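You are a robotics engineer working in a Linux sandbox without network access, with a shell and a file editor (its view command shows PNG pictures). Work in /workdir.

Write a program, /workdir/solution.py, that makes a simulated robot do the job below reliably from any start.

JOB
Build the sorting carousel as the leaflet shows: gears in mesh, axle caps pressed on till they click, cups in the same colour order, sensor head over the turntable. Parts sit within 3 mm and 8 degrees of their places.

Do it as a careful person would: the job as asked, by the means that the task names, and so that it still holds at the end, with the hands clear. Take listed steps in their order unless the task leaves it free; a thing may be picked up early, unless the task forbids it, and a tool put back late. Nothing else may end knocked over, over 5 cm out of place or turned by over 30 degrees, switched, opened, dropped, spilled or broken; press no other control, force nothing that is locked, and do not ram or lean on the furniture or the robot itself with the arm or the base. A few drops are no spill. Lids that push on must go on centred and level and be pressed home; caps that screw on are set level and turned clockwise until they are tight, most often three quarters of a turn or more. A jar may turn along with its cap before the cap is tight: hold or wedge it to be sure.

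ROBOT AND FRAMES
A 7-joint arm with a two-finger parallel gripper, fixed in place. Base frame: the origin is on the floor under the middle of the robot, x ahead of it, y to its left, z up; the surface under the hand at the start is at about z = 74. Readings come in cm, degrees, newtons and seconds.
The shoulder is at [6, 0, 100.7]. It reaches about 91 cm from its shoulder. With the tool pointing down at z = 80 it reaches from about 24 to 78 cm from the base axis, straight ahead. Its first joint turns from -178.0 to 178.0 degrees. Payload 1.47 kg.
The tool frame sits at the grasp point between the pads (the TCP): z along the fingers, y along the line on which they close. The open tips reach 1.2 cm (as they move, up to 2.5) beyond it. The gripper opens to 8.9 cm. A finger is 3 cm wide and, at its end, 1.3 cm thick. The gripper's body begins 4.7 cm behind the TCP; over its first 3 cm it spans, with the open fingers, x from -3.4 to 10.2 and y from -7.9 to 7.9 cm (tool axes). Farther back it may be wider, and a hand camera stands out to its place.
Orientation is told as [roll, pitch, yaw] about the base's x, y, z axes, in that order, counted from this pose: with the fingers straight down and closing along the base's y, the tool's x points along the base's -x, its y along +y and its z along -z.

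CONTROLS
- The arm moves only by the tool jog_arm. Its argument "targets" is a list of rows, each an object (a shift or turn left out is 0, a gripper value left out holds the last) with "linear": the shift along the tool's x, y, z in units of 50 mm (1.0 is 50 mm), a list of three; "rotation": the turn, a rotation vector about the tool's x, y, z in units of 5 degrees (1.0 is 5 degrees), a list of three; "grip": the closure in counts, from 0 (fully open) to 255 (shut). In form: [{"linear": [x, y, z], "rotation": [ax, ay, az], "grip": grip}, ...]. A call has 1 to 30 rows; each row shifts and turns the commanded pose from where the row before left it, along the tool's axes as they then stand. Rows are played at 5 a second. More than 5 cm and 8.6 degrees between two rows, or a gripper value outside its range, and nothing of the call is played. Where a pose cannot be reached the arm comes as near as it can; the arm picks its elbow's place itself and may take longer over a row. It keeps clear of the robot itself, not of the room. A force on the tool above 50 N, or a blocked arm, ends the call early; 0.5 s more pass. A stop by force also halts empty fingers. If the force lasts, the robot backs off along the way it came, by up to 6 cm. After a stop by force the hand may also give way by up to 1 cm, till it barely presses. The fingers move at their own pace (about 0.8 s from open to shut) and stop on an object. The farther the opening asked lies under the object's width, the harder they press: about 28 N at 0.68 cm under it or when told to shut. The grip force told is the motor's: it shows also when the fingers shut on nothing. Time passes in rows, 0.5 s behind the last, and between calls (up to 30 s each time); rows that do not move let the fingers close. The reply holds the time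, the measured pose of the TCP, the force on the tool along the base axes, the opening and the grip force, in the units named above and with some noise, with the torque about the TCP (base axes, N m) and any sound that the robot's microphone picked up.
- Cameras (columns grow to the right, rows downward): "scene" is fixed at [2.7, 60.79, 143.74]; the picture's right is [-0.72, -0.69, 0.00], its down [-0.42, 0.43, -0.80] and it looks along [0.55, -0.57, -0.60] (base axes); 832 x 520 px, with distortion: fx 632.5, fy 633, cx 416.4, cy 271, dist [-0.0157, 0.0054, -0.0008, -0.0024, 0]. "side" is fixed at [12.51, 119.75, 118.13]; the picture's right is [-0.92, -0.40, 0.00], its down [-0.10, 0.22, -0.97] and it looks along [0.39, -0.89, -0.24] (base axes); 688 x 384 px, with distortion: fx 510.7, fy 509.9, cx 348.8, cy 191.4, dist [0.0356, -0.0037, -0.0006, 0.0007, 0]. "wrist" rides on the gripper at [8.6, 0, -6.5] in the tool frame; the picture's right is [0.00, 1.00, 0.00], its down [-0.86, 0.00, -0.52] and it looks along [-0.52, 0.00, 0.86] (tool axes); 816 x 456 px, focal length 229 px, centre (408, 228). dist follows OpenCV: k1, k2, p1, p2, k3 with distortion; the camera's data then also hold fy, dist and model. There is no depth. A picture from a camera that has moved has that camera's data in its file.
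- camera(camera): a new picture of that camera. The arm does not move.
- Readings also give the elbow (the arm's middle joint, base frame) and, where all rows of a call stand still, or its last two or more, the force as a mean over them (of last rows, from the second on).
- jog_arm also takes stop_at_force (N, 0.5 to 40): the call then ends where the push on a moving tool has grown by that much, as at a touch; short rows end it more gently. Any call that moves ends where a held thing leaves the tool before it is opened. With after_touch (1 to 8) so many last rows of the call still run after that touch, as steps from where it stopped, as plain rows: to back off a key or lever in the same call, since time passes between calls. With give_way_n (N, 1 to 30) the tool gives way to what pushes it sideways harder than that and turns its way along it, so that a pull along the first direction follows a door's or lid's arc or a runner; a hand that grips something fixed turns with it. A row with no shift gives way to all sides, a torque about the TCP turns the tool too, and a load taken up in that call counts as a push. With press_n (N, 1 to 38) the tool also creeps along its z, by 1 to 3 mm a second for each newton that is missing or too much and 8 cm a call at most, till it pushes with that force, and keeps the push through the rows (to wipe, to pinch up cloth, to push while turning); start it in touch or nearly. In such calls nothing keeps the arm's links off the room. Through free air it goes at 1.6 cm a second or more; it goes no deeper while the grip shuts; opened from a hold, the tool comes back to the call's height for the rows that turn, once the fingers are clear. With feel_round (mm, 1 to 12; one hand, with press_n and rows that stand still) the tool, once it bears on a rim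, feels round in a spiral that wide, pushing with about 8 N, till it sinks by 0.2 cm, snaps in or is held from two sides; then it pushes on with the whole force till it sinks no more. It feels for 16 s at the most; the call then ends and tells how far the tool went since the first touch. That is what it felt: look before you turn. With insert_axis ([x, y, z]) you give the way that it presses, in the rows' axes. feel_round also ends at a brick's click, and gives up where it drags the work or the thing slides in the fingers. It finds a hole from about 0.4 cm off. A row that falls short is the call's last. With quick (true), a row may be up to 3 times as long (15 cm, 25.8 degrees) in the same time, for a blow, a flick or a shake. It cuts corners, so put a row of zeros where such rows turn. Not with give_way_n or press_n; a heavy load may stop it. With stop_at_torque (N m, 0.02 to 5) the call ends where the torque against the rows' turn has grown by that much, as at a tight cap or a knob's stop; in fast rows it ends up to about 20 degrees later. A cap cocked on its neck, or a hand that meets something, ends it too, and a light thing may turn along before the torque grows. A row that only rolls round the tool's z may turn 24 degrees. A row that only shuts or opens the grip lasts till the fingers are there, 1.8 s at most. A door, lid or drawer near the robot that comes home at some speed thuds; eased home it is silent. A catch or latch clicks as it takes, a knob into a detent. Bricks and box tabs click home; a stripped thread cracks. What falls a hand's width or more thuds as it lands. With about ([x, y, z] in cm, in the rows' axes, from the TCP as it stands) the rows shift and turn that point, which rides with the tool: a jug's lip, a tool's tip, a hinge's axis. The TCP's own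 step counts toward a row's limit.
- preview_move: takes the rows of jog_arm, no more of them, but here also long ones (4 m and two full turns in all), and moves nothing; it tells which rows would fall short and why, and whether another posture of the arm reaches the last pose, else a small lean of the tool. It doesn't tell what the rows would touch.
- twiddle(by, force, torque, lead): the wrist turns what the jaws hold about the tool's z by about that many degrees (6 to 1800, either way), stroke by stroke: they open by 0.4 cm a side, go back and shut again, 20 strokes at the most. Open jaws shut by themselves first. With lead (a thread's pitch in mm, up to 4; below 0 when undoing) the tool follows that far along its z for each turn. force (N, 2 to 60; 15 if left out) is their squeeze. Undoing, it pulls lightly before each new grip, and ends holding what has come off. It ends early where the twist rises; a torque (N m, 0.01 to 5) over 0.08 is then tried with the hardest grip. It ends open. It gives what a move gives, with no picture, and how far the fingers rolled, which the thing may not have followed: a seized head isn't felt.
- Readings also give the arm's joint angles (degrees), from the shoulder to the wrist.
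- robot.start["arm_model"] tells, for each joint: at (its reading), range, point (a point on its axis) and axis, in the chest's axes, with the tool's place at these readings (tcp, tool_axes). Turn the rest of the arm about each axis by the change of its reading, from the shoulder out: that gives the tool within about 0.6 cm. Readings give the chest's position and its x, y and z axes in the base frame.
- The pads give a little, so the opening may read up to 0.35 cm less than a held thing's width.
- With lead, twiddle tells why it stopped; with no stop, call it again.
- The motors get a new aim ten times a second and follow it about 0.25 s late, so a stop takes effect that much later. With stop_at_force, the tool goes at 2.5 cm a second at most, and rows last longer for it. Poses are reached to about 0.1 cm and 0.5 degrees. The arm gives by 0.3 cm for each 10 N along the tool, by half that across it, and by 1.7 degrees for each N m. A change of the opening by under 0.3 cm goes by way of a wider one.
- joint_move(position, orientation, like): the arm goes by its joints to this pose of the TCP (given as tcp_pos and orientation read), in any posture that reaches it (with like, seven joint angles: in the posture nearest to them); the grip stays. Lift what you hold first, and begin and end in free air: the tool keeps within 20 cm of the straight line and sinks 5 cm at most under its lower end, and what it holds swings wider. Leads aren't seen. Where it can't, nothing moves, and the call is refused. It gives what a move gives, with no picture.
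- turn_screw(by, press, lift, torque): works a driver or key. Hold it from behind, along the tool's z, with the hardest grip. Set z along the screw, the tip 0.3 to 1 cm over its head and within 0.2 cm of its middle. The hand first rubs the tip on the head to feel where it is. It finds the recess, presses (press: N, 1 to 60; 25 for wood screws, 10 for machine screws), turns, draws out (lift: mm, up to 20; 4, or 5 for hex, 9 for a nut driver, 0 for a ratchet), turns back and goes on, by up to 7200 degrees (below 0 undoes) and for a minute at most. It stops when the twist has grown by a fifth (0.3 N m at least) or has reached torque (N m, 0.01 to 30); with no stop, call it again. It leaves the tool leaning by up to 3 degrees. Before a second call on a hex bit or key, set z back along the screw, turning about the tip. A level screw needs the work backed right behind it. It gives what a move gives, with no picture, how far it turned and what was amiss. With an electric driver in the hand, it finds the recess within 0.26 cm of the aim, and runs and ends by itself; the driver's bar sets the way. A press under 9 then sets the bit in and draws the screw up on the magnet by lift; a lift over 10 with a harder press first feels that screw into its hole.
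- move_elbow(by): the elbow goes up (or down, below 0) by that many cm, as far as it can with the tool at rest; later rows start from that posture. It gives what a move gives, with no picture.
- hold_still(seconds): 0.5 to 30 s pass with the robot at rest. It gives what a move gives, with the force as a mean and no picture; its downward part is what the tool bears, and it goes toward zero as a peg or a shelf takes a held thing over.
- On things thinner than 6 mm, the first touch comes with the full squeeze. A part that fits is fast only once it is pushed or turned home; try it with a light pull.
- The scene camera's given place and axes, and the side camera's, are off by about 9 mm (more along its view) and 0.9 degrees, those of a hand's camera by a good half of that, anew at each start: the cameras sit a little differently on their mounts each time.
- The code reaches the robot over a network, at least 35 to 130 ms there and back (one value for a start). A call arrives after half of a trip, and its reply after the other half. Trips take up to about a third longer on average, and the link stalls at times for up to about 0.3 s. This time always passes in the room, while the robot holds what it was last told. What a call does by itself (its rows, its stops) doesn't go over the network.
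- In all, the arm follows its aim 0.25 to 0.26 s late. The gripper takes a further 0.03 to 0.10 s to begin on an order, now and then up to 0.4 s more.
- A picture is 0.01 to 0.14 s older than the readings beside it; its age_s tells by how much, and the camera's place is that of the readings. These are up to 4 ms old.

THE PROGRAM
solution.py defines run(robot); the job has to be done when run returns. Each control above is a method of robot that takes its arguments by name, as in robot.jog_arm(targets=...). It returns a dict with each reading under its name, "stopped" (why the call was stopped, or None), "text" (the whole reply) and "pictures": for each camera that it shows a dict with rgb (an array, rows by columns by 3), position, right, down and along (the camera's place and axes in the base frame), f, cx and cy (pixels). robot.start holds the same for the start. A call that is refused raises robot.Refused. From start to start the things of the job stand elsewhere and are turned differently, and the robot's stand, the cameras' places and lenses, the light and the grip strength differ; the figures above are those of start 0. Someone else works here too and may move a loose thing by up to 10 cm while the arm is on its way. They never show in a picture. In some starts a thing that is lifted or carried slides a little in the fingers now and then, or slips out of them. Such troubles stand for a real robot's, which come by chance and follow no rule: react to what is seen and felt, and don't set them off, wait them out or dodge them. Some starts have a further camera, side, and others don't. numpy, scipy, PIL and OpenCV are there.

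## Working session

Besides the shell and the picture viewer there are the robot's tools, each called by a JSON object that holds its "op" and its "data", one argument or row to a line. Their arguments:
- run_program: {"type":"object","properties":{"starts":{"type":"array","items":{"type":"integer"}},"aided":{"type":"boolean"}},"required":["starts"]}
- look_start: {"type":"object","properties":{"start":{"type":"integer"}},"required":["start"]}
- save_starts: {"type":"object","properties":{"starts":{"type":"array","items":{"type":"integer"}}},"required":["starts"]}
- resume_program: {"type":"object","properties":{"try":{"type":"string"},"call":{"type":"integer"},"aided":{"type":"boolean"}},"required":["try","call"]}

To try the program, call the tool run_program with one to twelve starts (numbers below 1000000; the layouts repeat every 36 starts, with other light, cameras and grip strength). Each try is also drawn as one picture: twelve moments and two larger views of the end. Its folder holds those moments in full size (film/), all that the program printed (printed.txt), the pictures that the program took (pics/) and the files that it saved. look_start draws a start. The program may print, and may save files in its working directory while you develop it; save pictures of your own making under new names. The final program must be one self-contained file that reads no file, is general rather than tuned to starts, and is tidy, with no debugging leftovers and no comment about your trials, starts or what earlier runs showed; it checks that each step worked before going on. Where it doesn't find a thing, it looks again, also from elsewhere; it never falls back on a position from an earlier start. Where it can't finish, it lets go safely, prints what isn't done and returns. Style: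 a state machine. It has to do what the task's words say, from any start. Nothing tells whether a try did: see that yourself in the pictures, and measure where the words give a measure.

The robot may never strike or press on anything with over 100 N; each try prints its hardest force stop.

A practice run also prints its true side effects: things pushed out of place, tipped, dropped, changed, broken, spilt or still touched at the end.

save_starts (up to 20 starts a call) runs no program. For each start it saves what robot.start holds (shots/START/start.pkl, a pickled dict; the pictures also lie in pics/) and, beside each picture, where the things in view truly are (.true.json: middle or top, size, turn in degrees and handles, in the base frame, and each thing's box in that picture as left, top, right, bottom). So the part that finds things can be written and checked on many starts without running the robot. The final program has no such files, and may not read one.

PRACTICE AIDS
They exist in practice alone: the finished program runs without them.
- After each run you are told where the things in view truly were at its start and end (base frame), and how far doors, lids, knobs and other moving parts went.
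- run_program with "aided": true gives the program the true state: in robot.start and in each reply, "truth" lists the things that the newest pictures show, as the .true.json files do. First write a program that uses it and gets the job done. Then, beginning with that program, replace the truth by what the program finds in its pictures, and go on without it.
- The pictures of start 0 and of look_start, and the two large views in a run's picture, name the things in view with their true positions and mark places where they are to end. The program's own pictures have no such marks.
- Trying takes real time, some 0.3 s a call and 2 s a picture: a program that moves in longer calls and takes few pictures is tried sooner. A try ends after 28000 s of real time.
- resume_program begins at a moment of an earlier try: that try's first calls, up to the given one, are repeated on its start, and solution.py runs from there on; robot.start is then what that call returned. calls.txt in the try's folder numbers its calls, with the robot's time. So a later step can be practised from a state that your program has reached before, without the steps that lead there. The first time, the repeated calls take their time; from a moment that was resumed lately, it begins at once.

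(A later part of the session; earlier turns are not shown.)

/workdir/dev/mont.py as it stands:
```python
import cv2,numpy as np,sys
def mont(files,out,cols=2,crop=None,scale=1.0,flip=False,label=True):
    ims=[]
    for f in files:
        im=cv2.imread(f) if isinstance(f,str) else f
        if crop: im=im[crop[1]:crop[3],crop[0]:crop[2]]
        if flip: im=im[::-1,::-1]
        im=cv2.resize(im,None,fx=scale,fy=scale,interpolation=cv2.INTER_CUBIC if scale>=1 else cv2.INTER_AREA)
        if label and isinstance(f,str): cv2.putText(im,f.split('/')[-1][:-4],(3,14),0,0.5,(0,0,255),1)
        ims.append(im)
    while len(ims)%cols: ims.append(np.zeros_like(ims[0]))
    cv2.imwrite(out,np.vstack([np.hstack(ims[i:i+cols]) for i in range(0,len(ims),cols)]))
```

```bash
cd /workdir; wc -l src/*.py; cat src/10_head.py src/20_kit.py src/70_job.py
```

```text
  207 src/10_head.py
  127 src/20_kit.py
  166 src/30_vision.py
  364 src/35_find.py
  235 src/40_arm.py
  182 src/50_world.py
  244 src/60_plan.py
  542 src/70_job.py
 2067 total
"""Builds the sorting carousel of the leaflet, guided by the wrist camera.

Units are cm, degrees and newtons. A part's own frame has its origin in the middle of its
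foot (on its bore, if it has one) and z up as the part stands in the finished carousel.
"""
import contextlib
import functools
import itertools

import cv2
import numpy as np
from scipy.spatial import ConvexHull, cKDTree
from scipy.spatial.transform import Rotation

UP = np.array([0.0, 0.0, 1.0])
TABLE = 74.0


# ---------------------------------------------------------------- geometry

class Pose:
    """A rigid placement: rotation matrix R and origin t."""

    def __init__(self, R=np.eye(3), t=(0, 0, 0)):
        self.R, self.t = np.asarray(R, float), np.asarray(t, float)

    def __call__(self, points):
        return np.asarray(points, float) @ self.R.T + self.t

    def __matmul__(self, other):
        return Pose(self.R @ other.R, self(other.t))

    def inverse(self):
        return Pose(self.R.T, -self.R.T @ self.t)

    def moved(self, by):
        return Pose(self.R, self.t + by)

    def raised(self, by):
        return self.moved(UP * by)

    def turned(self, rotation, about):
        """This pose after a turn (rotation vector, degrees) about a point."""
        R = turn(rotation)
        return Pose(R @ self.R, R @ (self.t - about) + about)

    @property
    def yaw(self):
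        return heading(self.R[:, 0])


def turn(vector):
    return cv2.Rodrigues(np.radians(np.asarray(vector, float)))[0]


def turn_between(a, b):
    """The rotation vector (degrees, outer axes) that takes rotation a to rotation b."""
    return Rotation.from_matrix(b @ a.T).as_rotvec(degrees=True)


def standing(x, y, z, yaw=0.0):
    return Pose(turn((0, 0, yaw)), (x, y, z))


def heading(v):
    return float(np.degrees(np.arctan2(v[1], v[0])))


def toward(angle):
    return np.array([np.cos(np.radians(angle)), np.sin(np.radians(angle)), 0.0])


def wrap(angle, period=360.0):
    return (angle + period / 2) % period - period / 2


def first(items):
    return items[0]


def length(v):
    return np.sqrt(np.einsum('...i,...i', v, v))


def unit(v):
    return v / np.maximum(length(v), 1e-9)[..., None]


def circle(radius, at=(0, 0), count=32):
    a = np.arange(count) * 2 * np.pi / count
    return np.c_[np.cos(a), np.sin(a)] * radius + at


def rectangle(dx, dy, at=(0, 0), corner=0.0):
    """Counter-clockwise outline of a rectangle, with rounded corners if asked."""
    points = []
    for k, sign in enumerate([(1, 1), (-1, 1), (-1, -1), (1, -1)]):
        a = np.radians(90 * k + np.linspace(0, 90, 5 if corner else 1))
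        points.append(np.multiply(sign, (dx / 2 - corner, dy / 2 - corner))
                      + corner * np.c_[np.cos(a), np.sin(a)])
    return np.vstack(points) + at


def level(outline, z):
    return np.c_[outline, np.full(len(outline), z)]


def underside(outline):
    return level(outline[::-1], 0)


def prism(outline, low, high, bevel=0.0):
    """The corners of an upright prism whose top edge may be bevelled."""
    if not bevel:
        return np.vstack([level(outline, low), level(outline, high)])
    middle, half = outline.mean(0), np.ptp(outline, axis=0) / 2
    top = middle + (outline - middle) * (half - bevel) / half
    return np.vstack([prism(outline, low, high - bevel), level(top, high)])


def box(x, y, z):
    return np.array(list(itertools.product(x, y, z)), float)


def along_loop(loop, spacing):
    """Evenly spaced points on a closed polyline, and its direction at each."""
    steps = np.roll(loop, -1, 0) - loop
    ends = np.cumsum(length(steps))
    count = max(8, int(ends[-1] / spacing))
    s = (np.arange(count) + 0.5) * ends[-1] / count
    i = np.searchsorted(ends, s)
    directions = unit(steps[i])
    return loop[i] + steps[i] - directions * (ends[i] - s)[:, None], directions


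class Solid:
    """A convex body."""

    def __init__(self, corners):
        self.corners = np.asarray(corners, float)
        self.planes = np.unique(ConvexHull(self.corners).equations.round(5), axis=0)

    def hides(self, points, eye, grow=-0.03):
        """Which points lie behind this body as seen from the eye."""
        normals, offsets = self.planes[:, :3], self.planes[:, 3:] - grow
        start = normals @ points.T + offsets
        change = normals @ eye[:, None] + offsets - start
        with np.errstate(divide='ignore', invalid='ignore'):
            cross = -start / change
        enter = np.where(change < 0, cross, 0).max(0)
        leave = np.where(change >= 0, cross, 1).min(0)
        return np.maximum(enter, 0) < np.minimum(leave, 1)

    def outline(self, eye, spacing):
        """Points on the silhouette, the direction along it and a direction out of the body."""
        middle = self.corners.mean(0)
        ahead = unit(middle - eye)
        rays = self.corners - eye
        flat = np.delete(rays / (rays @ ahead)[:, None], np.argmax(abs(ahead)), axis=1)
        loop = self.corners[cv2.convexHull(flat.astype(np.float32), returnPoints=False)[:, 0]]
        points, directions = along_loop(loop, spacing)
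        return points, directions, unit(points - middle)


class Rim:
    """The edge round a flat face; the loop runs counter-clockwise as seen from outside."""

    def __init__(self, loop, shade, spacing):
        self.points, self.directions = along_loop(loop, min(spacing, np.ptp(loop, axis=0).max() / 10))
        self.normal, self.shade = unit(np.cross(loop, np.roll(loop, -1, 0)).sum(0)), shade
        self.outward = np.cross(self.directions, self.normal)


class Shape:
    """What a thing looks like.

    bodies: (corners, shade) of convex bodies whose silhouettes show;
    rims: (loop, shade) of faces whose edges show when the face is seen squarely enough (facing);
    cores: further bodies, which only hide what is behind them;
    fringes: bodies that only count toward the silhouette, such as a ring of teeth.
    A shade is 1 where the inside of an edge is the brighter side, -1 where it is the darker
    side and 0 where either may be.
    """

    def __init__(self, bodies, rims=(), cores=(), spacing=0.1, facing=0.1, fringes=()):
        self.bodies = [(Solid(corners), shade) for corners, shade in bodies]
        self.solids = [solid for solid, _ in self.bodies] + [Solid(corners) for corners in cores]
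        self.hulls = [solid.corners for solid in self.solids] + list(fringes)
        self.rims = [Rim(loop, shade, spacing) for loop, shade in rims]
        self.spacing, self.facing = spacing, facing
        self.corners = np.vstack([solid.corners for solid in self.solids] + [rim.points for rim in self.rims])
        self.middle = (self.corners.min(0) + self.corners.max(0)).round(2) / 2

    def edges(self, eye):
        """Points, directions, outward directions and shades of the edges seen from the eye."""
        found = [(*solid.outline(eye, self.spacing), shade, np.zeros(3)) for solid, shade in self.bodies]
        found += [(rim.points, rim.directions, rim.outward, rim.shade, rim.normal) for rim in self.rims
                  if rim.normal @ unit(eye - rim.points[0]) > self.facing]
        if not found:
            return *np.zeros((3, 0, 3)), np.zeros(0)
        points, directions, outward = (np.vstack([edge[k] for edge in found]) for k in range(3))
        shades = np.concatenate([np.full(len(edge[0]), edge[3]) for edge in found])
        seen = ~self.hides(np.vstack([edge[0] + 0.15 * edge[4] for edge in found]), eye)
        return points[seen], directions[seen], outward[seen], shades[seen]

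    def hides(self, points, eye, grow=-0.03):
        return np.any([solid.hides(points, eye, grow) for solid in self.solids], axis=0)


# ---------------------------------------------------------------- the kit

MODULE = 0.25
BORE = 0.42
PLATE_SIZE = (28.22, 14.94)
PLATE_TOP = 1.0
# Plate frame: x from the mast's socket toward the crank, y away from the lettering.
AXLES = {'large gear': (-3.53, 0.0, 9.3), 'medium gear': (2.67, -2.03, 4.4),
         'small gear': (6.02, 1.0, 4.4), 'pinion': (9.34, -0.78, 7.39)}
SOCKET = (-12.13, 0.0)
SOCKET_TOP = 3.0
MAST_LENGTH = 10.2
TEETH = {'large gear': 32, 'medium gear': 20, 'small gear': 16, 'pinion': 14}
SEATS = [4.3 * toward(45 + 90 * k)[:2] for k in range(4)]


def gear_outline(teeth):
    pitch = MODULE * teeth / 2
    flank = np.array([(pitch - 0.31, 0.15), (pitch, 0.13), (pitch + 0.18, 0.05)])
    tooth = level(np.vstack([flank * (1, -1), flank[::-1]]), 0)
    return np.vstack([standing(0, 0, 0, 360 * k / teeth)(tooth)[:, :2] for k in range(teeth)])


def gear_shape(name, hub=False):
    teeth = TEETH[name]
    disc, fringe = (prism(circle(MODULE * teeth / 2 + more), 0, 1) for more in (-0.31, 0.05))
    bodies = [(SQUARE_BLOCK, 0), (prism(circle(1.25), 1, 2.8), 0)] if hub else []
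    rims = [(level(gear_outline(teeth), 1), 0), (level(circle(BORE), 3.8 if hub else 1), -1),
            (underside(gear_outline(teeth)), 0), (underside(circle(BORE)), -1)]
    return Shape(bodies, rims, [disc], 0.08, fringes=[fringe])


def cap_corners():
    profile = [(0.88, 0), (0.88, 1.33), (0.76, 1.46), (0.5, 1.54), (0.1, 1.58)]
    return np.vstack([level(circle(r), z) for r, z in profile])


def plate_shape():
    screws = list(itertools.product((-12.99, 12.99), (-6.4, 6.4)))
    rims = [(level(rectangle(side, side, SOCKET), SOCKET_TOP), shade) for side, shade in ((2.56, 1), (1.45, -1))]
    rims += [(level(circle(r, at), PLATE_TOP + 0.3), shade) for at in screws for r, shade in ((0.41, 1), (0.2, -1))]
    cores = [prism(rectangle(2.56, 2.56, SOCKET), PLATE_TOP, SOCKET_TOP)]
    cores += [prism(circle(0.4, (x, y), 12), PLATE_TOP, top, 0.1) for x, y, top in AXLES.values()]
    return Shape([(SLAB, -1)], rims, cores, 0.25)


def cup_shape():
    wall = circle(1.97, count=48)
    return Shape([(prism(wall, 0, 2.38, 0.04), 0)], [(level(circle(1.76, count=48), 2.38), -1), (underside(wall), 0)])


class Kind:
    """A kind of part.

    period: the turn after which it looks the same (0: round); pitch: that of its teeth;
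    hold: how far above its foot the fingertips belong;
    grips: (direction of the camera, width, place between the fingers) in its own frame;
    waist: the height of its widest section; girths: the grips there, for when it has fallen over;
    rests: the tilts at which it lies ready on the table.
    """

    def __init__(self, name, shape, colour, period, hold, grips, waist, rests=(0,)):
        self.name, self.shape, self.colour, self.period = name, shape, colour, period
        self.hold, self.grips, self.waist, self.rests = hold, grips, waist, rests
        self.pitch = 360 / TEETH[name] if name in TEETH else None
        self.girths = [] if name == 'turntable' else grips
        if self.pitch:
            self.girths = all_round(MODULE * TEETH[name] + 0.4, self.pitch, self.pitch / 2)

    def ready(self, place, yaw=0.0):
        """The pose of the part as it lies ready on the table, with its middle over a place."""
        R = turn((0, 0, yaw)) @ turn((0, self.rests[0], 0))
        return Pose(R, (*(place - R @ self.shape.middle)[:2], TABLE - (self.shape.corners @ R[2]).min()))

    def settled(self, pose):
        """The pose in which a part that is nearly the right way up lies on the table."""
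        return self.ready(pose(self.shape.middle), heading(pose.R[:, 2 if self.rests[0] else 0]))

    def askew(self, R):
        """The angle by which this attitude is off the way the part lies ready."""
        tilt = np.degrees(np.arccos(np.clip(R[2, 2], -1, 1)))
        return min(abs(tilt - rest) for rest in self.rests)


def all_round(width, step=15.0, start=0.0):
    return [(angle, width, (0, 0)) for angle in np.arange(start, 360, step)]


def across_and_along(width, span, across_at, along_at):
    return ([(angle, width, (across_at, 0)) for angle in (0, 180)]
            + [(angle, span, (along_at, 0)) for angle in (90, 270)])


SQUARE_BLOCK = prism(rectangle(1.6, 1.6), 2.8, 3.8, 0.1)
SQUARE = Shape([(SQUARE_BLOCK, 0)], [(level(rectangle(side, side), z), 0) for side, z in ((1.6, 3.7), (1.4, 3.8))],
               spacing=0.05)
SLAB = prism(rectangle(*PLATE_SIZE, corner=0.76), 0, PLATE_TOP, 0.05)
PLATE, PLATE_OUTLINE = plate_shape(), Shape([(SLAB, -1)], spacing=0.5)
BUSH = Shape([(prism(circle(0.885), 0, 1.38), 0)], [(level(circle(0.43), 1.28), 0)], spacing=0.06)
CAP = Shape([(cap_corners(), -1)], [(underside(circle(0.47)), -1)], spacing=0.06, facing=0.2)
TURNTABLE = Shape([(prism(circle(6.69, count=64), 0, 0.45), 0)],
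                  [(level(circle(1.39), 3), 1), (level(circle(BORE), 3), -1)]
                  + [(level(circle(r, at), 1.05), shade) for at in SEATS for r, shade in ((2.05, -1), (2.34, 1))],
                  [prism(circle(1.39), 0.45, 3)], 0.2)
CRANK = Shape([(prism(rectangle(5.08, 2.59, (1.24, 0), 0.64), 0, 1, 0.05), 0),
               (prism(circle(0.75, (2.79, 0)), 1, 3.58, 0.2), 0)], [(level(rectangle(1.66, 1.66), 1), 0)])
MAST_FACE = np.array([(0.7, -0.68, 0.08), (0.7, 0.68, 0.08), (0.7, 0.68, 10.12), (0.7, -0.68, 10.12)])
MAST = Shape([], [(standing(0, 0, 0, yaw)(MAST_FACE), 0) for yaw in range(0, 360, 90)],
             [prism(rectangle(1.4, 1.4), 0, MAST_LENGTH)], facing=0.55)
HEAD = Shape([(prism(rectangle(6.78, 2.38, (2.2, 0), 0.1), 0, 2.4, 0.08), 0)],
             [(level(circle(0.815, (4.29, 0)), 2.42), -1), (underside(rectangle(1.42, 1.42)), -1)])
CUP_COLOURS = {'red': 'red', 'green': 'green', 'blue': 'blue', 'yellow': 'gold'}
KINDS = {kind.name: kind for kind in [
    Kind('bush', BUSH, 'gold', 0, 0.2, all_round(1.77), 0.69, (0, 180)),
    Kind('cap', CAP, 'dark', 0, 0.25, all_round(1.76), 0.7),
    Kind('large gear', gear_shape('large gear', hub=True), 'green', 90, 1.3, all_round(2.5), 0.5),
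    Kind('medium gear', gear_shape('medium gear'), 'orange', 18, 0.12, all_round(5.45, 18, 9), 0.5, (0, 180)),
    Kind('small gear', gear_shape('small gear'), 'purple', 22.5, 0.12, all_round(4.43, 22.5, 11.25), 0.5, (0, 180)),
    Kind('pinion', gear_shape('pinion', hub=True), 'pale', 180, 1.3, all_round(2.5), 0.5),
    Kind('turntable', TURNTABLE, 'pale', 90, 1.4, all_round(2.78), 0.22),
    Kind('crank', CRANK, 'dark', 360, 0.15, across_and_along(2.59, 5.08, 0.5, 1.24), 0.5),
    Kind('mast', MAST, 'pale', 90, 6.0, all_round(1.4, 90), 5.1, (90,)),
    Kind('sensor head', HEAD, 'teal', 360, 0.7, across_and_along(2.38, 6.78, 0.8, 2.2), 1.2),
    *[Kind(f'{name} cup', cup_shape(), colour, 0, 1.0, all_round(3.95), 1.19) for name, colour in CUP_COLOURS.items()],
]}


# ---------------------------------------------------------------- the job, as a state machine

SURVEY = ((0, -24, 20), (-28, -22, 20), (-28, -2, 30), (0, -4, 30), (30, -2, 30), (30, -22, 20))
OVER_LOOSE_PARTS = TABLE + 5.2
TROUBLES_PER_STEP = 16


class Builder:
    """Each state is a method that does one thing, checks it and returns the next state.
< truncated lines 355-578 >
...00)
        self.looks, self.aside = 0, False
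        return self.approach

    def plan_pick(self):
        """Chooses the grasp, with a view to the part's seat or to setting the part aside. Gives the tool's pose.

        A part is set aside first if it has fallen over, or if no one grasp both takes it and seats it.
        """
        planner, kind = Planner(self.world, self.part), self.step.kind
        plans = [] if self.aside else [planner.fetching(self.step, self.part, self.arm.aim, self.failed)]
        if self.aside or plans[0][0] > Planner.HOPELESS:
            plans.append(planner.picking(self.part, [*grasps(kind), *waist_grasps(kind)],
                                         lambda grasp: setting(kind, grasp)[0] + Planner.HOPELESS * (not self.aside),
                                         self.arm.aim, self.failed))
            self.aside = min(plans, key=first) is plans[-1]
        cost, self.part.pose, self.grasp = min(plans, key=first)
        if cost > 7 * Planner.HOPELESS:
            raise Trouble('the part is out of reach')
        return self.part.pose @ self.grasp.tool

    def over(self, tool):
        """The pose from which to look at a part, and to go down to it."""
        return back_off(tool, max(4, OVER_LOOSE_PARTS - tool(hand_corners(2.0))[:, 2].min()))

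    def approach(self):
        """Goes over the part and measures it closely."""
        arm, world = self.arm, self.world
        arm.tidy_elbow()
        tool = self.plan_pick()
        arm.ask_opening(self.grasp.width + PICK_ROOM)
        self.travel(self.over(tool))
        view = arm.look()
        masks = world.note(view, self.kinds_left())
        part = min(self.candidates(), default=None, key=lambda part: length(part.middle - self.part.middle))
        if not part or length(part.middle - self.part.middle) > 3:
            return self.choose
        fit = fit_resting(view, part.kind, part.pose, world.assembly())
        self.part, part.pose, part.sureness = part, fit.pose, judge(view, masks, part.kind, fit)
        if part.sureness < 0.42:
            world.loose.remove(part)
            self.failed.append(tool)
            raise Trouble('the part is not clear to see')
        over, self.looks = self.over(self.plan_pick()), self.looks + 1
        elsewhere = length(over.t - arm.aim.t) > 1.5 or length(turn_between(over.R, arm.aim.R)) > 25
        if elsewhere and self.looks < 3:
            return self.approach
        if elsewhere:
            self.travel(over)
        return self.pick

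    def pick(self):
        """Goes down gently, shuts the fingers and checks the width of what they hold."""
        arm, part = self.arm, self.part
        tool = part.pose @ self.grasp.tool
        self.failed.append(tool)
        arm.ask_opening(self.grasp.width + PICK_ROOM)
        arm.move(above(tool, 3.9), 1.5)
        if not arm.creep(tool, 8, 0.5):
            raise Trouble('the fingers met something')
        arm.settle(tool, 0.1)
        arm.set_opening(0)
        if abs(arm.opening + 0.15 - self.grasp.width) > 0.35:
            raise Trouble('nothing of the right width is between the fingers')
        self.failed.pop()
        self.grasp.tool = part.pose.inverse() @ tool.moved((arm.pose.t - tool.t) @ tool.R * (1, 0, 1) @ tool.R.T)
        self.world.take(part)
        self.looks = 0
        return self.put_down if self.aside else self.carry

    def carry(self):
        """Takes the part over its seat, and looks whether it has slid in the fingers.

        The mast, seen nearly end on, is left to be felt into its socket.
        """
        arm, step, grasp = self.arm, self.step, self.grasp
        cost, self.seat, self.drop = Planner(self.world).placing(step, step.seats(self.world), grasp)
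        if self.looks and cost > Planner.HOPELESS:
            raise Trouble('the part has slid too far in the fingers')
        self.transport(self.seat @ grasp.tool)
        if step.kind.name == 'mast':
            return self.insert
        view = arm.look()
        still, slid = fit_held(view, step.kind, grasp.tool.inverse(), arm.opening)
        before, now = view.tool @ grasp.tool.inverse(), slid.pose
        shift = now(step.kind.shape.middle) - before(step.kind.shape.middle)
        across, swing = length(np.cross(shift, unit(now.t - view.camera.t))), length(turn_between(before.R, now.R))
        if slid.match < max(still.match + 0.12, 0.45) or across < 0.15 and swing < 4 or self.looks == 3:
            return self.insert
        grasp.tool = now.inverse() @ view.tool
        self.looks += 1
        return self.carry

    def gap(self):
        """How far the held part is above its seat."""
        return (self.arm.pose @ self.grasp.tool.inverse()).t[2] - self.seat.t[2]

    def insert(self):
        """Lowers the part gently onto its seat, and feels for the way where it catches."""
        arm, step = self.arm, self.step
        tool = self.seat @ self.grasp.tool
        home = self.drop + (0.35 if step.kind.name == 'cap' else 0.2)
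        arm.move(tool.raised(step.entry + 0.45), 1.5)
        arm.settle(tool.raised(step.entry + 0.45))
        for force in (7, 11):
            if self.gap() > home and self.holding():
                arm.creep(arm.aim.raised(self.drop - 0.2 - self.gap()), force)
        for _ in range(3):
            if self.gap() > home + 0.2 and self.holding():
                arm.feel_in()
        self.expect_holding()
        if self.gap() > home + 0.2 or length((arm.pose.t - tool.t)[:2]) > 0.6 and 'turntable' not in step.mates:
            raise Trouble('the part does not go home')
        if step.kind.name == 'cap':
            return self.snap
        return self.align if step.mates and not step.kind.pitch else self.release

    def snap(self):
        """Presses a cap on, a little harder each time, till it is heard to snap."""
        arm = self.arm
        for _ in range(12):
            if 'snap' not in arm.heard and arm.force[2] < 28 and self.gap() > -0.4 and self.holding():
                arm.play([arm.aim.raised(-0.1 * k) for k in (1, 2, 2)])
        snapped = 'snap' in arm.heard
        arm.ease()
        if not snapped:
            raise Trouble('the cap did not snap on')
        return self.release

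    def align(self):
        """Turns the part just set in, and with it the one that it sits on, to stand as in the leaflet."""
        arm, world, (mate,) = self.arm, self.world, self.step.mates
        axle = world.built[mate].pose.t

        def off_square(pose):
            yaw = heading(pose.t - axle) - 45 if mate == 'turntable' else pose.yaw
            return wrap(world.plate.yaw - yaw, 90)

        angle = off_square(arm.pose @ self.grasp.tool.inverse())
        if abs(angle) > 2.5:
            arm.ease()
            arm.play([arm.aim.turned((0, 0, part), axle) for part in np.linspace(0, angle, 12)], stop_at_torque=0.5)
        angle = off_square(self.seat) - off_square(arm.pose @ self.grasp.tool.inverse())
        self.seat = self.seat.turned((0, 0, angle), axle)
        world.turn_built(mate, angle)
        return self.release

    def release(self):
        self.world.built[self.step.name] = Part(self.step.kind, self.seat)
        self.let_go()
        return self.check

    def check(self):
        """Looks, if need be from several sides, whether the part sits on its seat."""
        step, world = self.step, self.world
        placed = world.built[step.name]
        for twist in (None, 0, 70, -70):
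            view = self.arm.look() if twist is None else self.look_from(self.lookout(placed.middle, twist))
            seated, *raised = [fit_seated(view, step, self.seat, height, world.assembly(but=placed))
                               for height in (0, 0.5, 1.0)]
            high = max(raised, key=lambda fit: fit.match)
            if high.match > max(seated.match + 0.25, 0.6) and high.pose.t[2] > self.seat.t[2] + 0.4:
                break
            if seated.match > 0.45 or step.kind.name == 'cap':
                placed.pose = self.seat @ standing(0, 0, 0, seated.numbers[5])
                return self.next_step
        del world.built[step.name]
        raise Trouble('the part is not to be seen on its seat')

    def finish(self):
        """Takes the hand well clear and looks once more at the cups and the sensor head, which no cap holds."""
        world = self.world
        view = self.look_from(viewpoint(world.plate((0, -12, 0)), 25, height=20))
        for step in (step for step in STEPS if step.name.endswith(('cup', 'head'))):
            placed = world.built[step.name]
            fit = fit_seated(view, step, placed.pose, 0, world.assembly(but=placed))
            if fit.match < 0.4 and step.name not in self.reviewed:
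                self.reviewed.append(step.name)
                self.step, self.seat = step, placed.pose
                return self.check
        print('Not done: a cap is loose.' if self.cap_is_loose() else 'The carousel is built.')

    # ------------------------------------------------------------ when something goes wrong

    def advance(self, state):
        """Runs one state and returns the next."""
        try:
            return state()
        except (Trouble, self.arm.robot.Refused) as trouble:
            print(f'{self.step.name if self.step else "getting ready"}: {trouble}')
            self.troubles += 1
            return self.recover if self.troubles < TROUBLES_PER_STEP else self.give_up

    def recover(self):
        """Frees the hand, and goes on from what is known."""
        if not self.world:
            return self.find_plate
        if self.holding():
            if self.arm.contorted:
                self.regain_posture()
            return self.put_down
        self.let_go()
        if not self.step:
            return self.finish if self.world.built else self.survey
        if self.step.name in self.world.built:
            return self.check
        return self.inspect if not self.part and self.candidates() else self.search

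    def put_down(self):
        """Sets the part on a free spot, to take it anew."""
        tool = Planner(self.world).parking(self.step, self.grasp)
        self.transport(tool)
        self.arm.move(tool.raised(3), 2.5)
        self.arm.creep(tool.raised(-0.05), 4, 0.5)
        self.let_go()
        self.troubles += 1
        return self.search if self.troubles < TROUBLES_PER_STEP else self.give_up

    def search(self):
        """Lists where to look for the part: below the hand, where it last lay, and all over, each time differently."""
        world, twist = self.world, self.variation
        places = [self.arm.pose.t]
        if self.part:
            world.take(self.part)
            places.append(self.part.middle)
        self.lookouts = [self.lookout(np.r_[place[:2], TABLE], twist) for place in places]
        shift = 6 * toward(140 * self.troubles + 180)
        self.lookouts += [viewpoint(world.plate((x, y, 0) + shift), lean, twist, 15) for x, y, lean in SURVEY]
        self.grasp, self.suspects, self.examined = None, [], []
        return self.scan

    def scan(self):
        """Goes on looking till something is likely to be the part. What is less likely is examined at the end."""
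        self.suspects = [(score, place) for score, place in self.suspects
                         if all(length(place - old) > 2 for old in self.examined) and len(self.examined) < 6]
        if any(score > 0.7 or not self.lookouts for score, _ in self.suspects):
            return self.examine
        if self.lookouts:
            self.suspects += self.world.suspects(self.look_from(self.lookouts.pop(0)), self.step.kind)
            return self.scan
        if self.candidates():
            return self.inspect
        raise Trouble('the part is not to be found')

    def examine(self):
        """Measures from three sides whether the part is at a suspected place, and how it lies there.

        It is rescued if it has fallen over or onto something, or if it could not be taken where it lies.
        """
        world, kind, (_, place) = self.world, self.step.kind, max(self.suspects, key=first)
        self.examined.append(place)
        part = world.measure([self.look_from(tool) for tool in self.three_sides(place)], kind, place)
        if part.sureness < 0.4:
            return self.scan
        seat = min(self.step.seats(world), key=lambda seat: length(turn_between(seat.R, part.pose.R)))
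        if length(seat.t - part.pose.t) < 0.3 and length(turn_between(seat.R, part.pose.R)) < 20 and kind.name != 'cap':
            world.built[self.step.name] = Part(kind, seat)
            return self.next_step
        settled = kind.settled(part.pose)
        fallen = kind.askew(part.pose.R) > 10 or part.middle[2] > settled(kind.shape.middle)[2] + 0.25
        self.part, self.aside = part, fallen or any(length((tool.t - part.middle)[:2]) < 2 for tool in self.failed)
        if self.aside:
            return self.rescue
        part.pose = settled
        world.loose.append(part)
        return self.inspect

    def rescue(self):
        """Goes over a part just measured, to take it to a free spot."""
        tool = self.plan_pick()
        self.arm.ask_opening(self.grasp.width + PICK_ROOM)
        self.travel(above(tool, 5))
        return self.pick

    def refasten(self):
        """Presses with shut fingers on each cap that they can get at, till the loose one snaps on or is missed."""
        arm, world, self.grasp = self.arm, self.world, None
        for name in reversed(world.caps):
            planner, top = Planner(world, world.built[name]), world.built[name].pose((0, 0, CAP.corners[:, 2].max()))
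            tools = [reaching(top, 0, twist).raised(tip_reach(0)) for twist in sorted(range(-120, 121, 15), key=abs)]
            tool = min(tools, key=lambda tool: planner.cost(tool, 0))
            if self.cap_is_loose() and planner.cost(tool, 0) < Planner.HOPELESS:
                arm.ask_opening(0)
                self.travel(tool.raised(1.5))
                arm.settle(tool.raised(1.5))
                arm.creep(tool.raised(-1.2), 14, 0.15)
                if arm.pose.t[2] < tool.t[2] - 0.35:
                    del world.built[name]
                self.let_go()
        self.vain_presses += self.cap_is_loose()
        return self.next_step

    def give_up(self):
        """Sets down what is held, takes the hand clear and tells what is not done."""
        for action in (self.put_down,) * self.holding() + (self.let_go,) * bool(self.world):
            try:
                action()
            except (Trouble, self.arm.robot.Refused) as trouble:
                print(f'while giving up: {trouble}')
        built = self.world.built if self.world else ()
        print('Not done:', ', '.join(step.name for step in STEPS if step.name not in built) or 'the last look')


def run(robot):
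    builder = Builder(robot)
    state = builder.find_plate
    while state:
        state = builder.advance(state)
```

```bash
cd /workdir; sed -n 1,240p src/70_job.py
```

```text
# ---------------------------------------------------------------- the job, as a state machine

SURVEY = ((0, -24, 20), (-28, -22, 20), (-28, -2, 30), (0, -4, 30), (30, -2, 30), (30, -22, 20))
OVER_LOOSE_PARTS = TABLE + 5.2
TROUBLES_PER_STEP = 16


class Builder:
    """Each state is a method that does one thing, checks it and returns the next state.

    find_plate > calibrate > survey, then for each step of the leaflet
    next_step > inspect > choose > approach > pick > carry > insert > (snap, align) > release > check,
    and at last finish. Trouble leads to recover > (put_down) > search > scan > examine, and from there back to
    inspect, or by rescue > pick > put_down > search if the part has fallen over. Too much trouble leads to give_up.
    A cap that pops loose leads to refasten.
    """

    def __init__(self, robot):
        self.arm = Arm(robot)
        self.guess = self.world = None
        self.step = self.part = self.grasp = self.seat = None
        self.drop, self.troubles, self.looks, self.vain_presses, self.aside = 0.0, 0, 0, 0, False
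        self.failed, self.lookouts, self.suspects, self.examined, self.reviewed = [], [], [], [], []

    # ------------------------------------------------------------ getting about

    def holding(self):
        return bool(self.grasp) and self.arm.grip == SHUT and abs(self.arm.opening + 0.1 - self.grasp.width) < 0.5

    def expect_holding(self):
        if not self.holding():
            raise Trouble('the part has left the fingers')

    def bodies(self):
        """The corners of each piece of the hand, and of what it holds, in the tool's frame."""
        if self.holding():
            return hand_bodies(self.arm.opening) + [self.grasp.tool.inverse()(self.step.kind.shape.corners)]
        return hand_bodies(min(self.arm.opening, 2.0))

    def corners(self, tool):
        return tool(np.vstack(self.bodies()))

    def at_height(self, tool, height):
        """This tool pose, raised or lowered till the lowest of the corners is at that height."""
        return tool.raised(height - self.corners(tool)[:, 2].min())

    def aloft(self, tool, height=None):
        """This tool pose, raised if need be to pass over everything, or at some other height."""
        return max(tool, self.at_height(tool, height or self.world.ceiling), key=lambda pose: pose.t[2])

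    def passing_height(self, stretch, obstacles):
        """The height at which hand and part clear the obstacles along a stretch of way, given at height 0."""
        height = OVER_LOOSE_PARTS
        for body in self.bodies():
            swept = np.vstack([pose(body) for pose in stretch])
            sides = ConvexHull(swept[:, :2]).equations
            below = (obstacles[:, :2] @ sides[:, :2].T + sides[:, 2]).max(1) < 2
            height = max(height, obstacles[below, 2].max(initial=0) + 1.3 - swept[:, 2].min())
        return min(height, self.world.ceiling)

    def lowered(self, way, obstacles):
        """A way across that rises, gently, only where it must, so that a part that slips doesn't fall far."""
        way = [self.at_height(pose, 0) for pose in way]
        obstacles = obstacles[obstacles[:, 2] > OVER_LOOSE_PARTS - 1.3]
        needs = [self.passing_height(way[max(k - 1, 0):k + 2], obstacles) for k in range(len(way))]
        along = np.cumsum([0] + [length(b.t - a.t) for a, b in zip(way, way[1:])])
        return [pose.raised(max(needs - 0.4 * abs(along - here))) for pose, here in zip(way, along)]

    def off_the_edge(self):
        """The low way that takes a held part from near the table's edge to the front of the plate."""
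        plate, low = self.world.plate, self.aloft(self.arm.aim, OVER_LOOSE_PARTS)
        corners = self.corners(low)
        lower = corners[corners[:, 2] <= max(self.world.ceiling, corners[:, 2].min() + 0.5)]
        ahead = -PLATE_SIZE[1] / 2 - 1 - plate.inverse()(lower)[:, 1].max()
        if ahead < 1:
            return []
        across = np.clip(-plate.inverse()(low.t)[0], -ahead / 2, ahead / 2)
        return glide(self.arm.aim, low) + glide(low, low.moved(plate.R @ (across, ahead, 0)))

    def regain_posture(self):
        """Takes a contorted arm high over the table's near edge, and unwinds it there."""
        arm, home = self.arm, self.world.plate((0, self.world.near_edge + 8, 30))
        arm.play(glide(arm.aim, Pose(arm.aim.R, np.r_[arm.aim.t[:2], home[2]]), 3))
        arm.play(glide(arm.aim, reaching(home, 0, 0), 3))
        with contextlib.suppress(arm.robot.Refused):
            arm.unwind(home)

    def crossing(self, origin, goal, walls):
        """A way over everything, from above one pose to above another. To gain room, the hand turns over the plate."""
        start, end = self.aloft(origin), self.aloft(goal)
        ways = [glide(start, end)]
        if room_along(ways[0], walls) < min(2.5, room_along([start, end], walls) - 0.3):
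            middle = self.world.plate((0, -5, 0))
            vias = [pointing(np.r_[middle[:2], pose.t[2]], pose.R[:, 2], twist_of(pose)) for pose in (start, end)]
            ways.append(glide(start, vias[0]) + glide(*vias) + glide(vias[1], end))
        return [start] + [self.aloft(pose) for pose in max(ways, key=lambda way: room_along(way, walls))]

    def go_along(self, way, walls, tight=False):
        """Follows a way; where it lacks room, gently and only till something is touched."""
        tight = tight or room_along(way, walls) < min(0.5, room_along(way[:1], walls) - 0.3)
        self.arm.follow(way, **({'stop_at_force': 10} if tight else {}))

    def travel(self, goal):
        """Takes the empty hand up, across and down."""
        arm, walls = self.arm, self.world.surroundings()
        if arm.contorted:
            self.regain_posture()
        start, *across = self.crossing(arm.aim, goal, walls)
        down = hoist(across[-1], goal)
        tight = down and clearance(goal, arm.asked_opening, self.world.obstacles()) < 0.3
        self.go_along(hoist(arm.aim, start) + across + down, walls, tight)

    def transport(self, goal):
        """Takes the held part away from the table's edge, up and across, and stops above the goal."""
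        way, walls = [self.arm.aim] + self.off_the_edge(), self.world.surroundings()
        start, *across = self.lowered(self.crossing(way[-1], goal, walls), np.vstack([self.world.obstacles(), walls]))
        self.go_along(way[1:] + hoist(way[-1], start) + across, walls)
        self.expect_holding()

    def let_go(self):
        """Opens the fingers a little, rises straight up and opens them wide."""
        arm = self.arm
        if self.grasp and arm.grip == SHUT:
            arm.set_opening(self.grasp.width + RELEASE_ROOM)
        arm.move(self.aloft(arm.aim), 2.5)
        arm.set_opening(WIDEST)

    def lookout(self, place, twist=0, back=5):
        """A tool pose low over a place, which leans or rises as far as the reach and the room make it.

        The farther it stands back, the more squarely the camera looks down.
        """
        planner, options = Planner(self.world), []
        for lean, rise in itertools.product((0, 15, 30, 45), (0, 6, 14)):
            tool = back_off(reaching(place, lean, twist), max(7, self.world.ceiling - place[2]) + rise)
            tool = self.aloft(tool.moved(-back * tool.R[:, 0]))
            options.append((planner.cost(tool, WIDEST) + lean / 20 + rise / 4, tool))
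        return min(options, key=first)[1]

    def three_sides(self, place):
        """Three lookouts over a place, as far apart as a clear view allows."""
        tools = [self.lookout(place, twist + self.variation / 2, 0) for twist in np.linspace(-110, 110, 9)]
        clear = [tool for tool in tools if not self.world.hides(place, (tool @ self.arm.mount).t)]
        tools = clear if len(clear) >= 3 else tools
        return tools[0], tools[len(tools) // 2], tools[-1]

    def look_from(self, tool):
        self.arm.ask_opening(WIDEST)
        self.travel(tool)
        return self.arm.look()

    @property
    def variation(self):
        """A twist of the hand that makes each new try look from another side."""
        return 35 * ((self.troubles + 1) % 3 - 1)

    def kinds_left(self):
        return list({step.kind: None for step in STEPS if step.name not in self.world.built})

    def cap_is_loose(self):
        return self.arm.caps_on < len(self.world.caps)

    def candidates(self):
        return [part for part in self.world.loose if part.kind is self.step.kind]

    # ------------------------------------------------------------ getting to know the place

    def find_plate(self):
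        """Looks for the plate in the first picture, and failing that from other places."""
        arm = self.arm
        self.guess = None if self.troubles else find_plate(arm.view_of(arm.robot.start))
        arm.unwind(arm.pose.t)
        for direction in (0, 35, -35, 70, -70):
            if not self.guess:
                arm.move(viewpoint(SHOULDER + 45 * toward(direction + 7 * self.troubles), 35, height=30))
                self.guess = find_plate(arm.look())
        if not self.guess:
            raise Trouble('the plate is not to be found')
        return self.calibrate

    def calibrate(self):
        """Measures the plate, and how the camera sits on the hand, from five sides."""
        arm, views = self.arm, []
        place = self.guess.t - (3 + self.troubles) * toward(heading(self.guess.t - SHOULDER))
        for lean, twist, height in ((30, 0, 17), (0, 130, 15), (10, 60, 19), (10, -60, 19), (0, -130, 15)):
            arm.move(viewpoint(place, lean, twist, height))
            views.append(arm.look())
        fit, mount = calibrate(views, self.guess)
        if fit.match < 0.6:
            raise Trouble('the pictures of the plate do not agree')
        arm.mount = mount
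        self.world = World(fit.pose, table_colour_around(views, fit.pose))
        for view in views:
            self.world.note(view, (), np.inf)
        return self.survey

    def survey(self):
        """Looks over the whole table."""
        for x, y, lean in SURVEY:
            self.arm.move(viewpoint(self.world.plate((x, y, 0)), lean))
            self.world.note(self.arm.look(), self.kinds_left(), np.inf)
        return self.next_step

    # ------------------------------------------------------------ one part

    def next_step(self):
        if self.cap_is_loose() and self.vain_presses < 2:
            return self.refasten
        self.step = next((step for step in STEPS if step.name not in self.world.built), None)
        self.part, self.grasp, self.troubles, self.failed = None, None, 0, []
        return self.inspect if self.step else self.finish

    def inspect(self):
        """Measures the turn of the parts that the next one has to engage."""
        world, unseen = self.world, list(self.step.mates)
        for twist in (0, 70, -70):
            view = unseen and self.look_from(self.lookout(world.built[unseen[0]].middle, twist))
            for name in tuple(unseen):
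                mate = world.built[name]
                fit = fit_turn(view, mate, world.assembly(but=mate))
                if fit.match > 0.4:
                    world.turn_built(name, wrap(fit.pose.yaw - mate.pose.yaw, mate.kind.period))
                    unseen.remove(name)
        if unseen:
            raise Trouble(f'the {unseen[0]} is not to be seen in its place')
        return self.choose

    def choose(self):
        """Chooses a part that was seen clearly. Those next to the plate go first, while there is room."""
        if not self.candidates():
            return self.search
        self.part = max(self.candidates(),
                        key=lambda part: min(part.sureness, 0.75) - self.world.off_plate(part.middle) / 200)
        self.looks, self.aside = 0, False
        return self.approach

    def plan_pick(self):
        """Chooses the grasp, with a view to the part's seat or to setting the part aside. Gives the tool's pose.
```

```bash
cd /workdir; dev/sum.sh 034_start86 | cut -c1-260 | head -12; ls runs/034_start86 | head -8; ls runs/034_start86/pics | sed -n 1,60p | tr '\n' ' '; grep -n "not to be seen" -B12 -A12 runs/034_start86/log.txt | cut -c1-200
```

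```text
== 034_start86
calibrate [None] ->11 cpu 1.9 match 0.85 [-0.01 0.12 -3. 0.45 0.24 0.38 0.27 0.33 -0.96] plate [70.99 -5.38 74. ] -90.00
bush large: <survey23> A0.86/c2.68/l10 C#30 c2.01 0.58/0.79 g1.24 K#37 [0.7 0.44 0.61]
bush medium: A0.93/c0.94/l0 C#47 c0.91 0.59/0.82 g0.17 K#56 [0.7 0.43 0.38]
bush small: A0.91/c0.94/l0 C#65 c0.91 0.52/0.68 C#67 c1.95 0.68/0.77 g1.28 K#73 [0.65 0.41 0.5]
bush pinion: A0.97/c0.94/l0 C#81 c1.11 0.77/0.79 g0.25 K#87 [0.86 0.85 0.55]
large: A0.75/c0.13/l0 C#96 c0.00 0.37/0.70 g0.14 K#108 [0.41 0.32 0.22 0.39 0.3 0.31 0.33 0.27 0.29 0.38 0.33 0.24]
medium: !!the part is not to be seen on its seat!! E#118 0.82/a0/z2.46 I0.84 A0.97/c3.20/l30 C#129 c0.17 0.83/0.80 g0.00 K#137 [0.94 0.92 0.77]
small: I0.94 A0.88/c2.99/l0 C#146 c2.54 0.82/0.81 g-0.01 K#152 [0.93 0.89 0.29]
pinion: I0.90,0.85 A0.73/c0.22/l0 C#162 c0.04 0.70/0.76 g0.03 K#171 [0.72 0.67 0.38]
cap medium: A1.00/c1.94/l10 C#179 c1.10 0.75/0.78 g0.09 s0.01 K#191 [0.89 0.4 0.4]
cap small: A1.00/c1.46/l0 C#200 c1.31 0.78/0.84 g0.07 s-0.03 K#213 [0.55 0.2 0.21]
calls.txt
film
film.png
log.txt
pics
printed.txt
s001.pkl
s011.pkl
000_scene.json 000_scene.png 000_side.json 000_side.png 000_wrist.json 000_wrist.png 004_wrist.json 004_wrist.png 007_wrist.json 007_wrist.png 009_wrist.json 009_wrist.png 012_wrist.json 012_wrist.png 014_wrist.json 014_wrist.png 017_wrist.json 017_wrist.png 019_wrist.json 019_wrist.png 022_wrist.json 022_wrist.png 025_wrist.json 025_wrist.png 028_wrist.json 028_wrist.png 031_wrist.json 031_wrist.png 034_wrist.json 034_wrist.png 041_wrist.json 041_wrist.png 049_wrist.json 049_wrist.png 052_wrist.json 052_wrist.png 062_wrist.json 062_wrist.png 073_wrist.json 073_wrist.png 075_wrist.json 075_wrist.png 084_wrist.json 084_wrist.png 086_wrist.json 086_wrist.png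 093_wrist.json 093_wrist.png 096_wrist.json 096_wrist.png 103_wrist.json 103_wrist.png 110_wrist.json 110_wrist.png 112_wrist.json 112_wrist.png 120_wrist.json 120_wrist.png 127_wrist.json 127_wrist.png 147-    #99 jog_ 1  t 242.9 [71.01, -1.79, 80.31] err [ 0.   -0.    0.01] F [-0.3, 0.1, 0.3] o 3.2 j37 22.4 -81.5 0.7s mean force: [0.28, -0.05, 0.16]
148-    #100 jog_ 6  t 244.7 [70.83, -1.84, 87.15] err [-0.18 -0.05  0.05] F [0.0, -0.5, 0.5] o 3.2 j37 23.7 -82.7 0.7s 
149-    #101 jog_ 1  t 246.1 [70.84, -1.84, 87.15] err [-0.07 -0.03  0.03] F [0.6, 0.5, 1.3] o 8.87 j37 23.7 -82.7 0.5s mean force: [0.1, -0.05, 0.13]
150-release [large gear] ->101 cpu 0.0 
151-    #102 camera off [-0.02 -0.03  0.02] 1.2s
152-    #103 jog_ 16  t 250.4 [65.95, -1.76, 87.17] err [-0.04 -0.05  0.07] F [0.2, -0.1, 0.3] o 8.87 j37 7.6 2.8 1.2s 
153-    #104 camera off [-0.04  0.02  0.  ] 1.3s
154-    #105 jog_ 13  t 254.1 [69.47, 2.95, 87.07] err [ 0.06  0.06 -0.03] F [-0.5, 0.3, 1.0] o 8.87 j37 -4.5 72.7 1.1s 
155-    #106 camera off [0.02 0.07 0.01] 1.1s
156-    #107 jog_ 23  t 260.1 [69.16, -6.43, 87.26] err [0.02 0.07 0.16] F [0.0, -0.1, 0.1] o 8.87 j37 20.2 -66.0 1.9s 
157-    #108 camera off [ 0.   -0.04 -0.01] 1.2s
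158-check [large gear] ->108 cpu 2.2 match [0.41, 0.32, 0.22, 0.39, 0.3, 0.31, 0.33, 0.27, 0.29, 0.38, 0.33, 0.24] n=852 [-0.02 -0.01  0.02 -0.08 -0.31 -1.12]
159:TROUBLE the part is not to be seen on its seat
160-    #109 jog_ 3  t 261.6 [69.16, -6.43, 87.27] err [0.01 0.03 0.08] F [-0.2, 0.6, 0.3] o 8.87 j37 20.2 -66.0 0.6s mean force: [0.16, 0.01, -0.02]
161-    #110 jog_ 1  t 262.4 [69.16, -6.43, 87.26] err [0.01 0.03 0.07] F [-0.1, 0.5, 0.4] o 8.87 j37 20.2 -66.0 0.3s mean force: [-0.07, -0.12, 0.19]
162-recover [large gear] ->110 cpu 0.0 
163-search [large gear] ->110 cpu 0.4 
164-    #111 jog_ 19  t 267.3 [65.38, -3.11, 87.05] err [ 0.    0.05 -0.05] F [-0.9, 0.2, 0.3] o 8.87 j37 1.3 38.2 1.5s 
165-    #112 camera off [-0.02  0.05  0.03] 1.3s
166-scan [large gear] ->112 cpu 3.4 0.88[71.  -2.1 78.6]
167-scan [large gear] ->112 cpu 0.0 0.88[71.  -2.1 78.6]
168-    #113 jog_ 22  t 277.6 [71.02, -2.08, 87.04] err [ 0.01  0.01 -0.06] F [0.3, -0.6, -0.3] o 8.87 j37 24.7 -82.9 3.4s 
169-    #114 camera off [ 0.02 -0.04  0.  ] 1.1s
170-    #115 jog_ 19  t 282.2 [70.97, -2.19, 87.11] err [-0.04 -0.1   0.01] F [0.6, 0.0, -0.3] o 8.87 j37 4.3 19.0 1.6s 
171-    #116 camera off [-0.    0.02  0.01] 1.3s
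```

```bash
cd /workdir; cat dev/wrist.py; python dev/wrist.py 034_start86 96 120 2>&1 | tail -3
```

```text
"""A montage of a run's wrist pictures from a to b (file numbers)."""
import sys,glob,cv2,numpy as np,json
sys.path.insert(0,'dev')
from mont import mont
run,a,b=sys.argv[1],int(sys.argv[2]),int(sys.argv[3]); ims=[]
for f in sorted(glob.glob(f'runs/{run}/pics/*wrist.png')):
    n=int(f.split('/')[-1].split('_')[0])
    if a<=n<=b:
        im=cv2.imread(f)[90:380,218:598].copy(); im=np.clip(255*(im/255.)**0.75,0,255).astype(np.uint8)
        cv2.putText(im,str(n),(5,18),0,0.6,(0,0,255),2); ims.append(im)
mont(ims,'tmp/a.png',cols=4)
```

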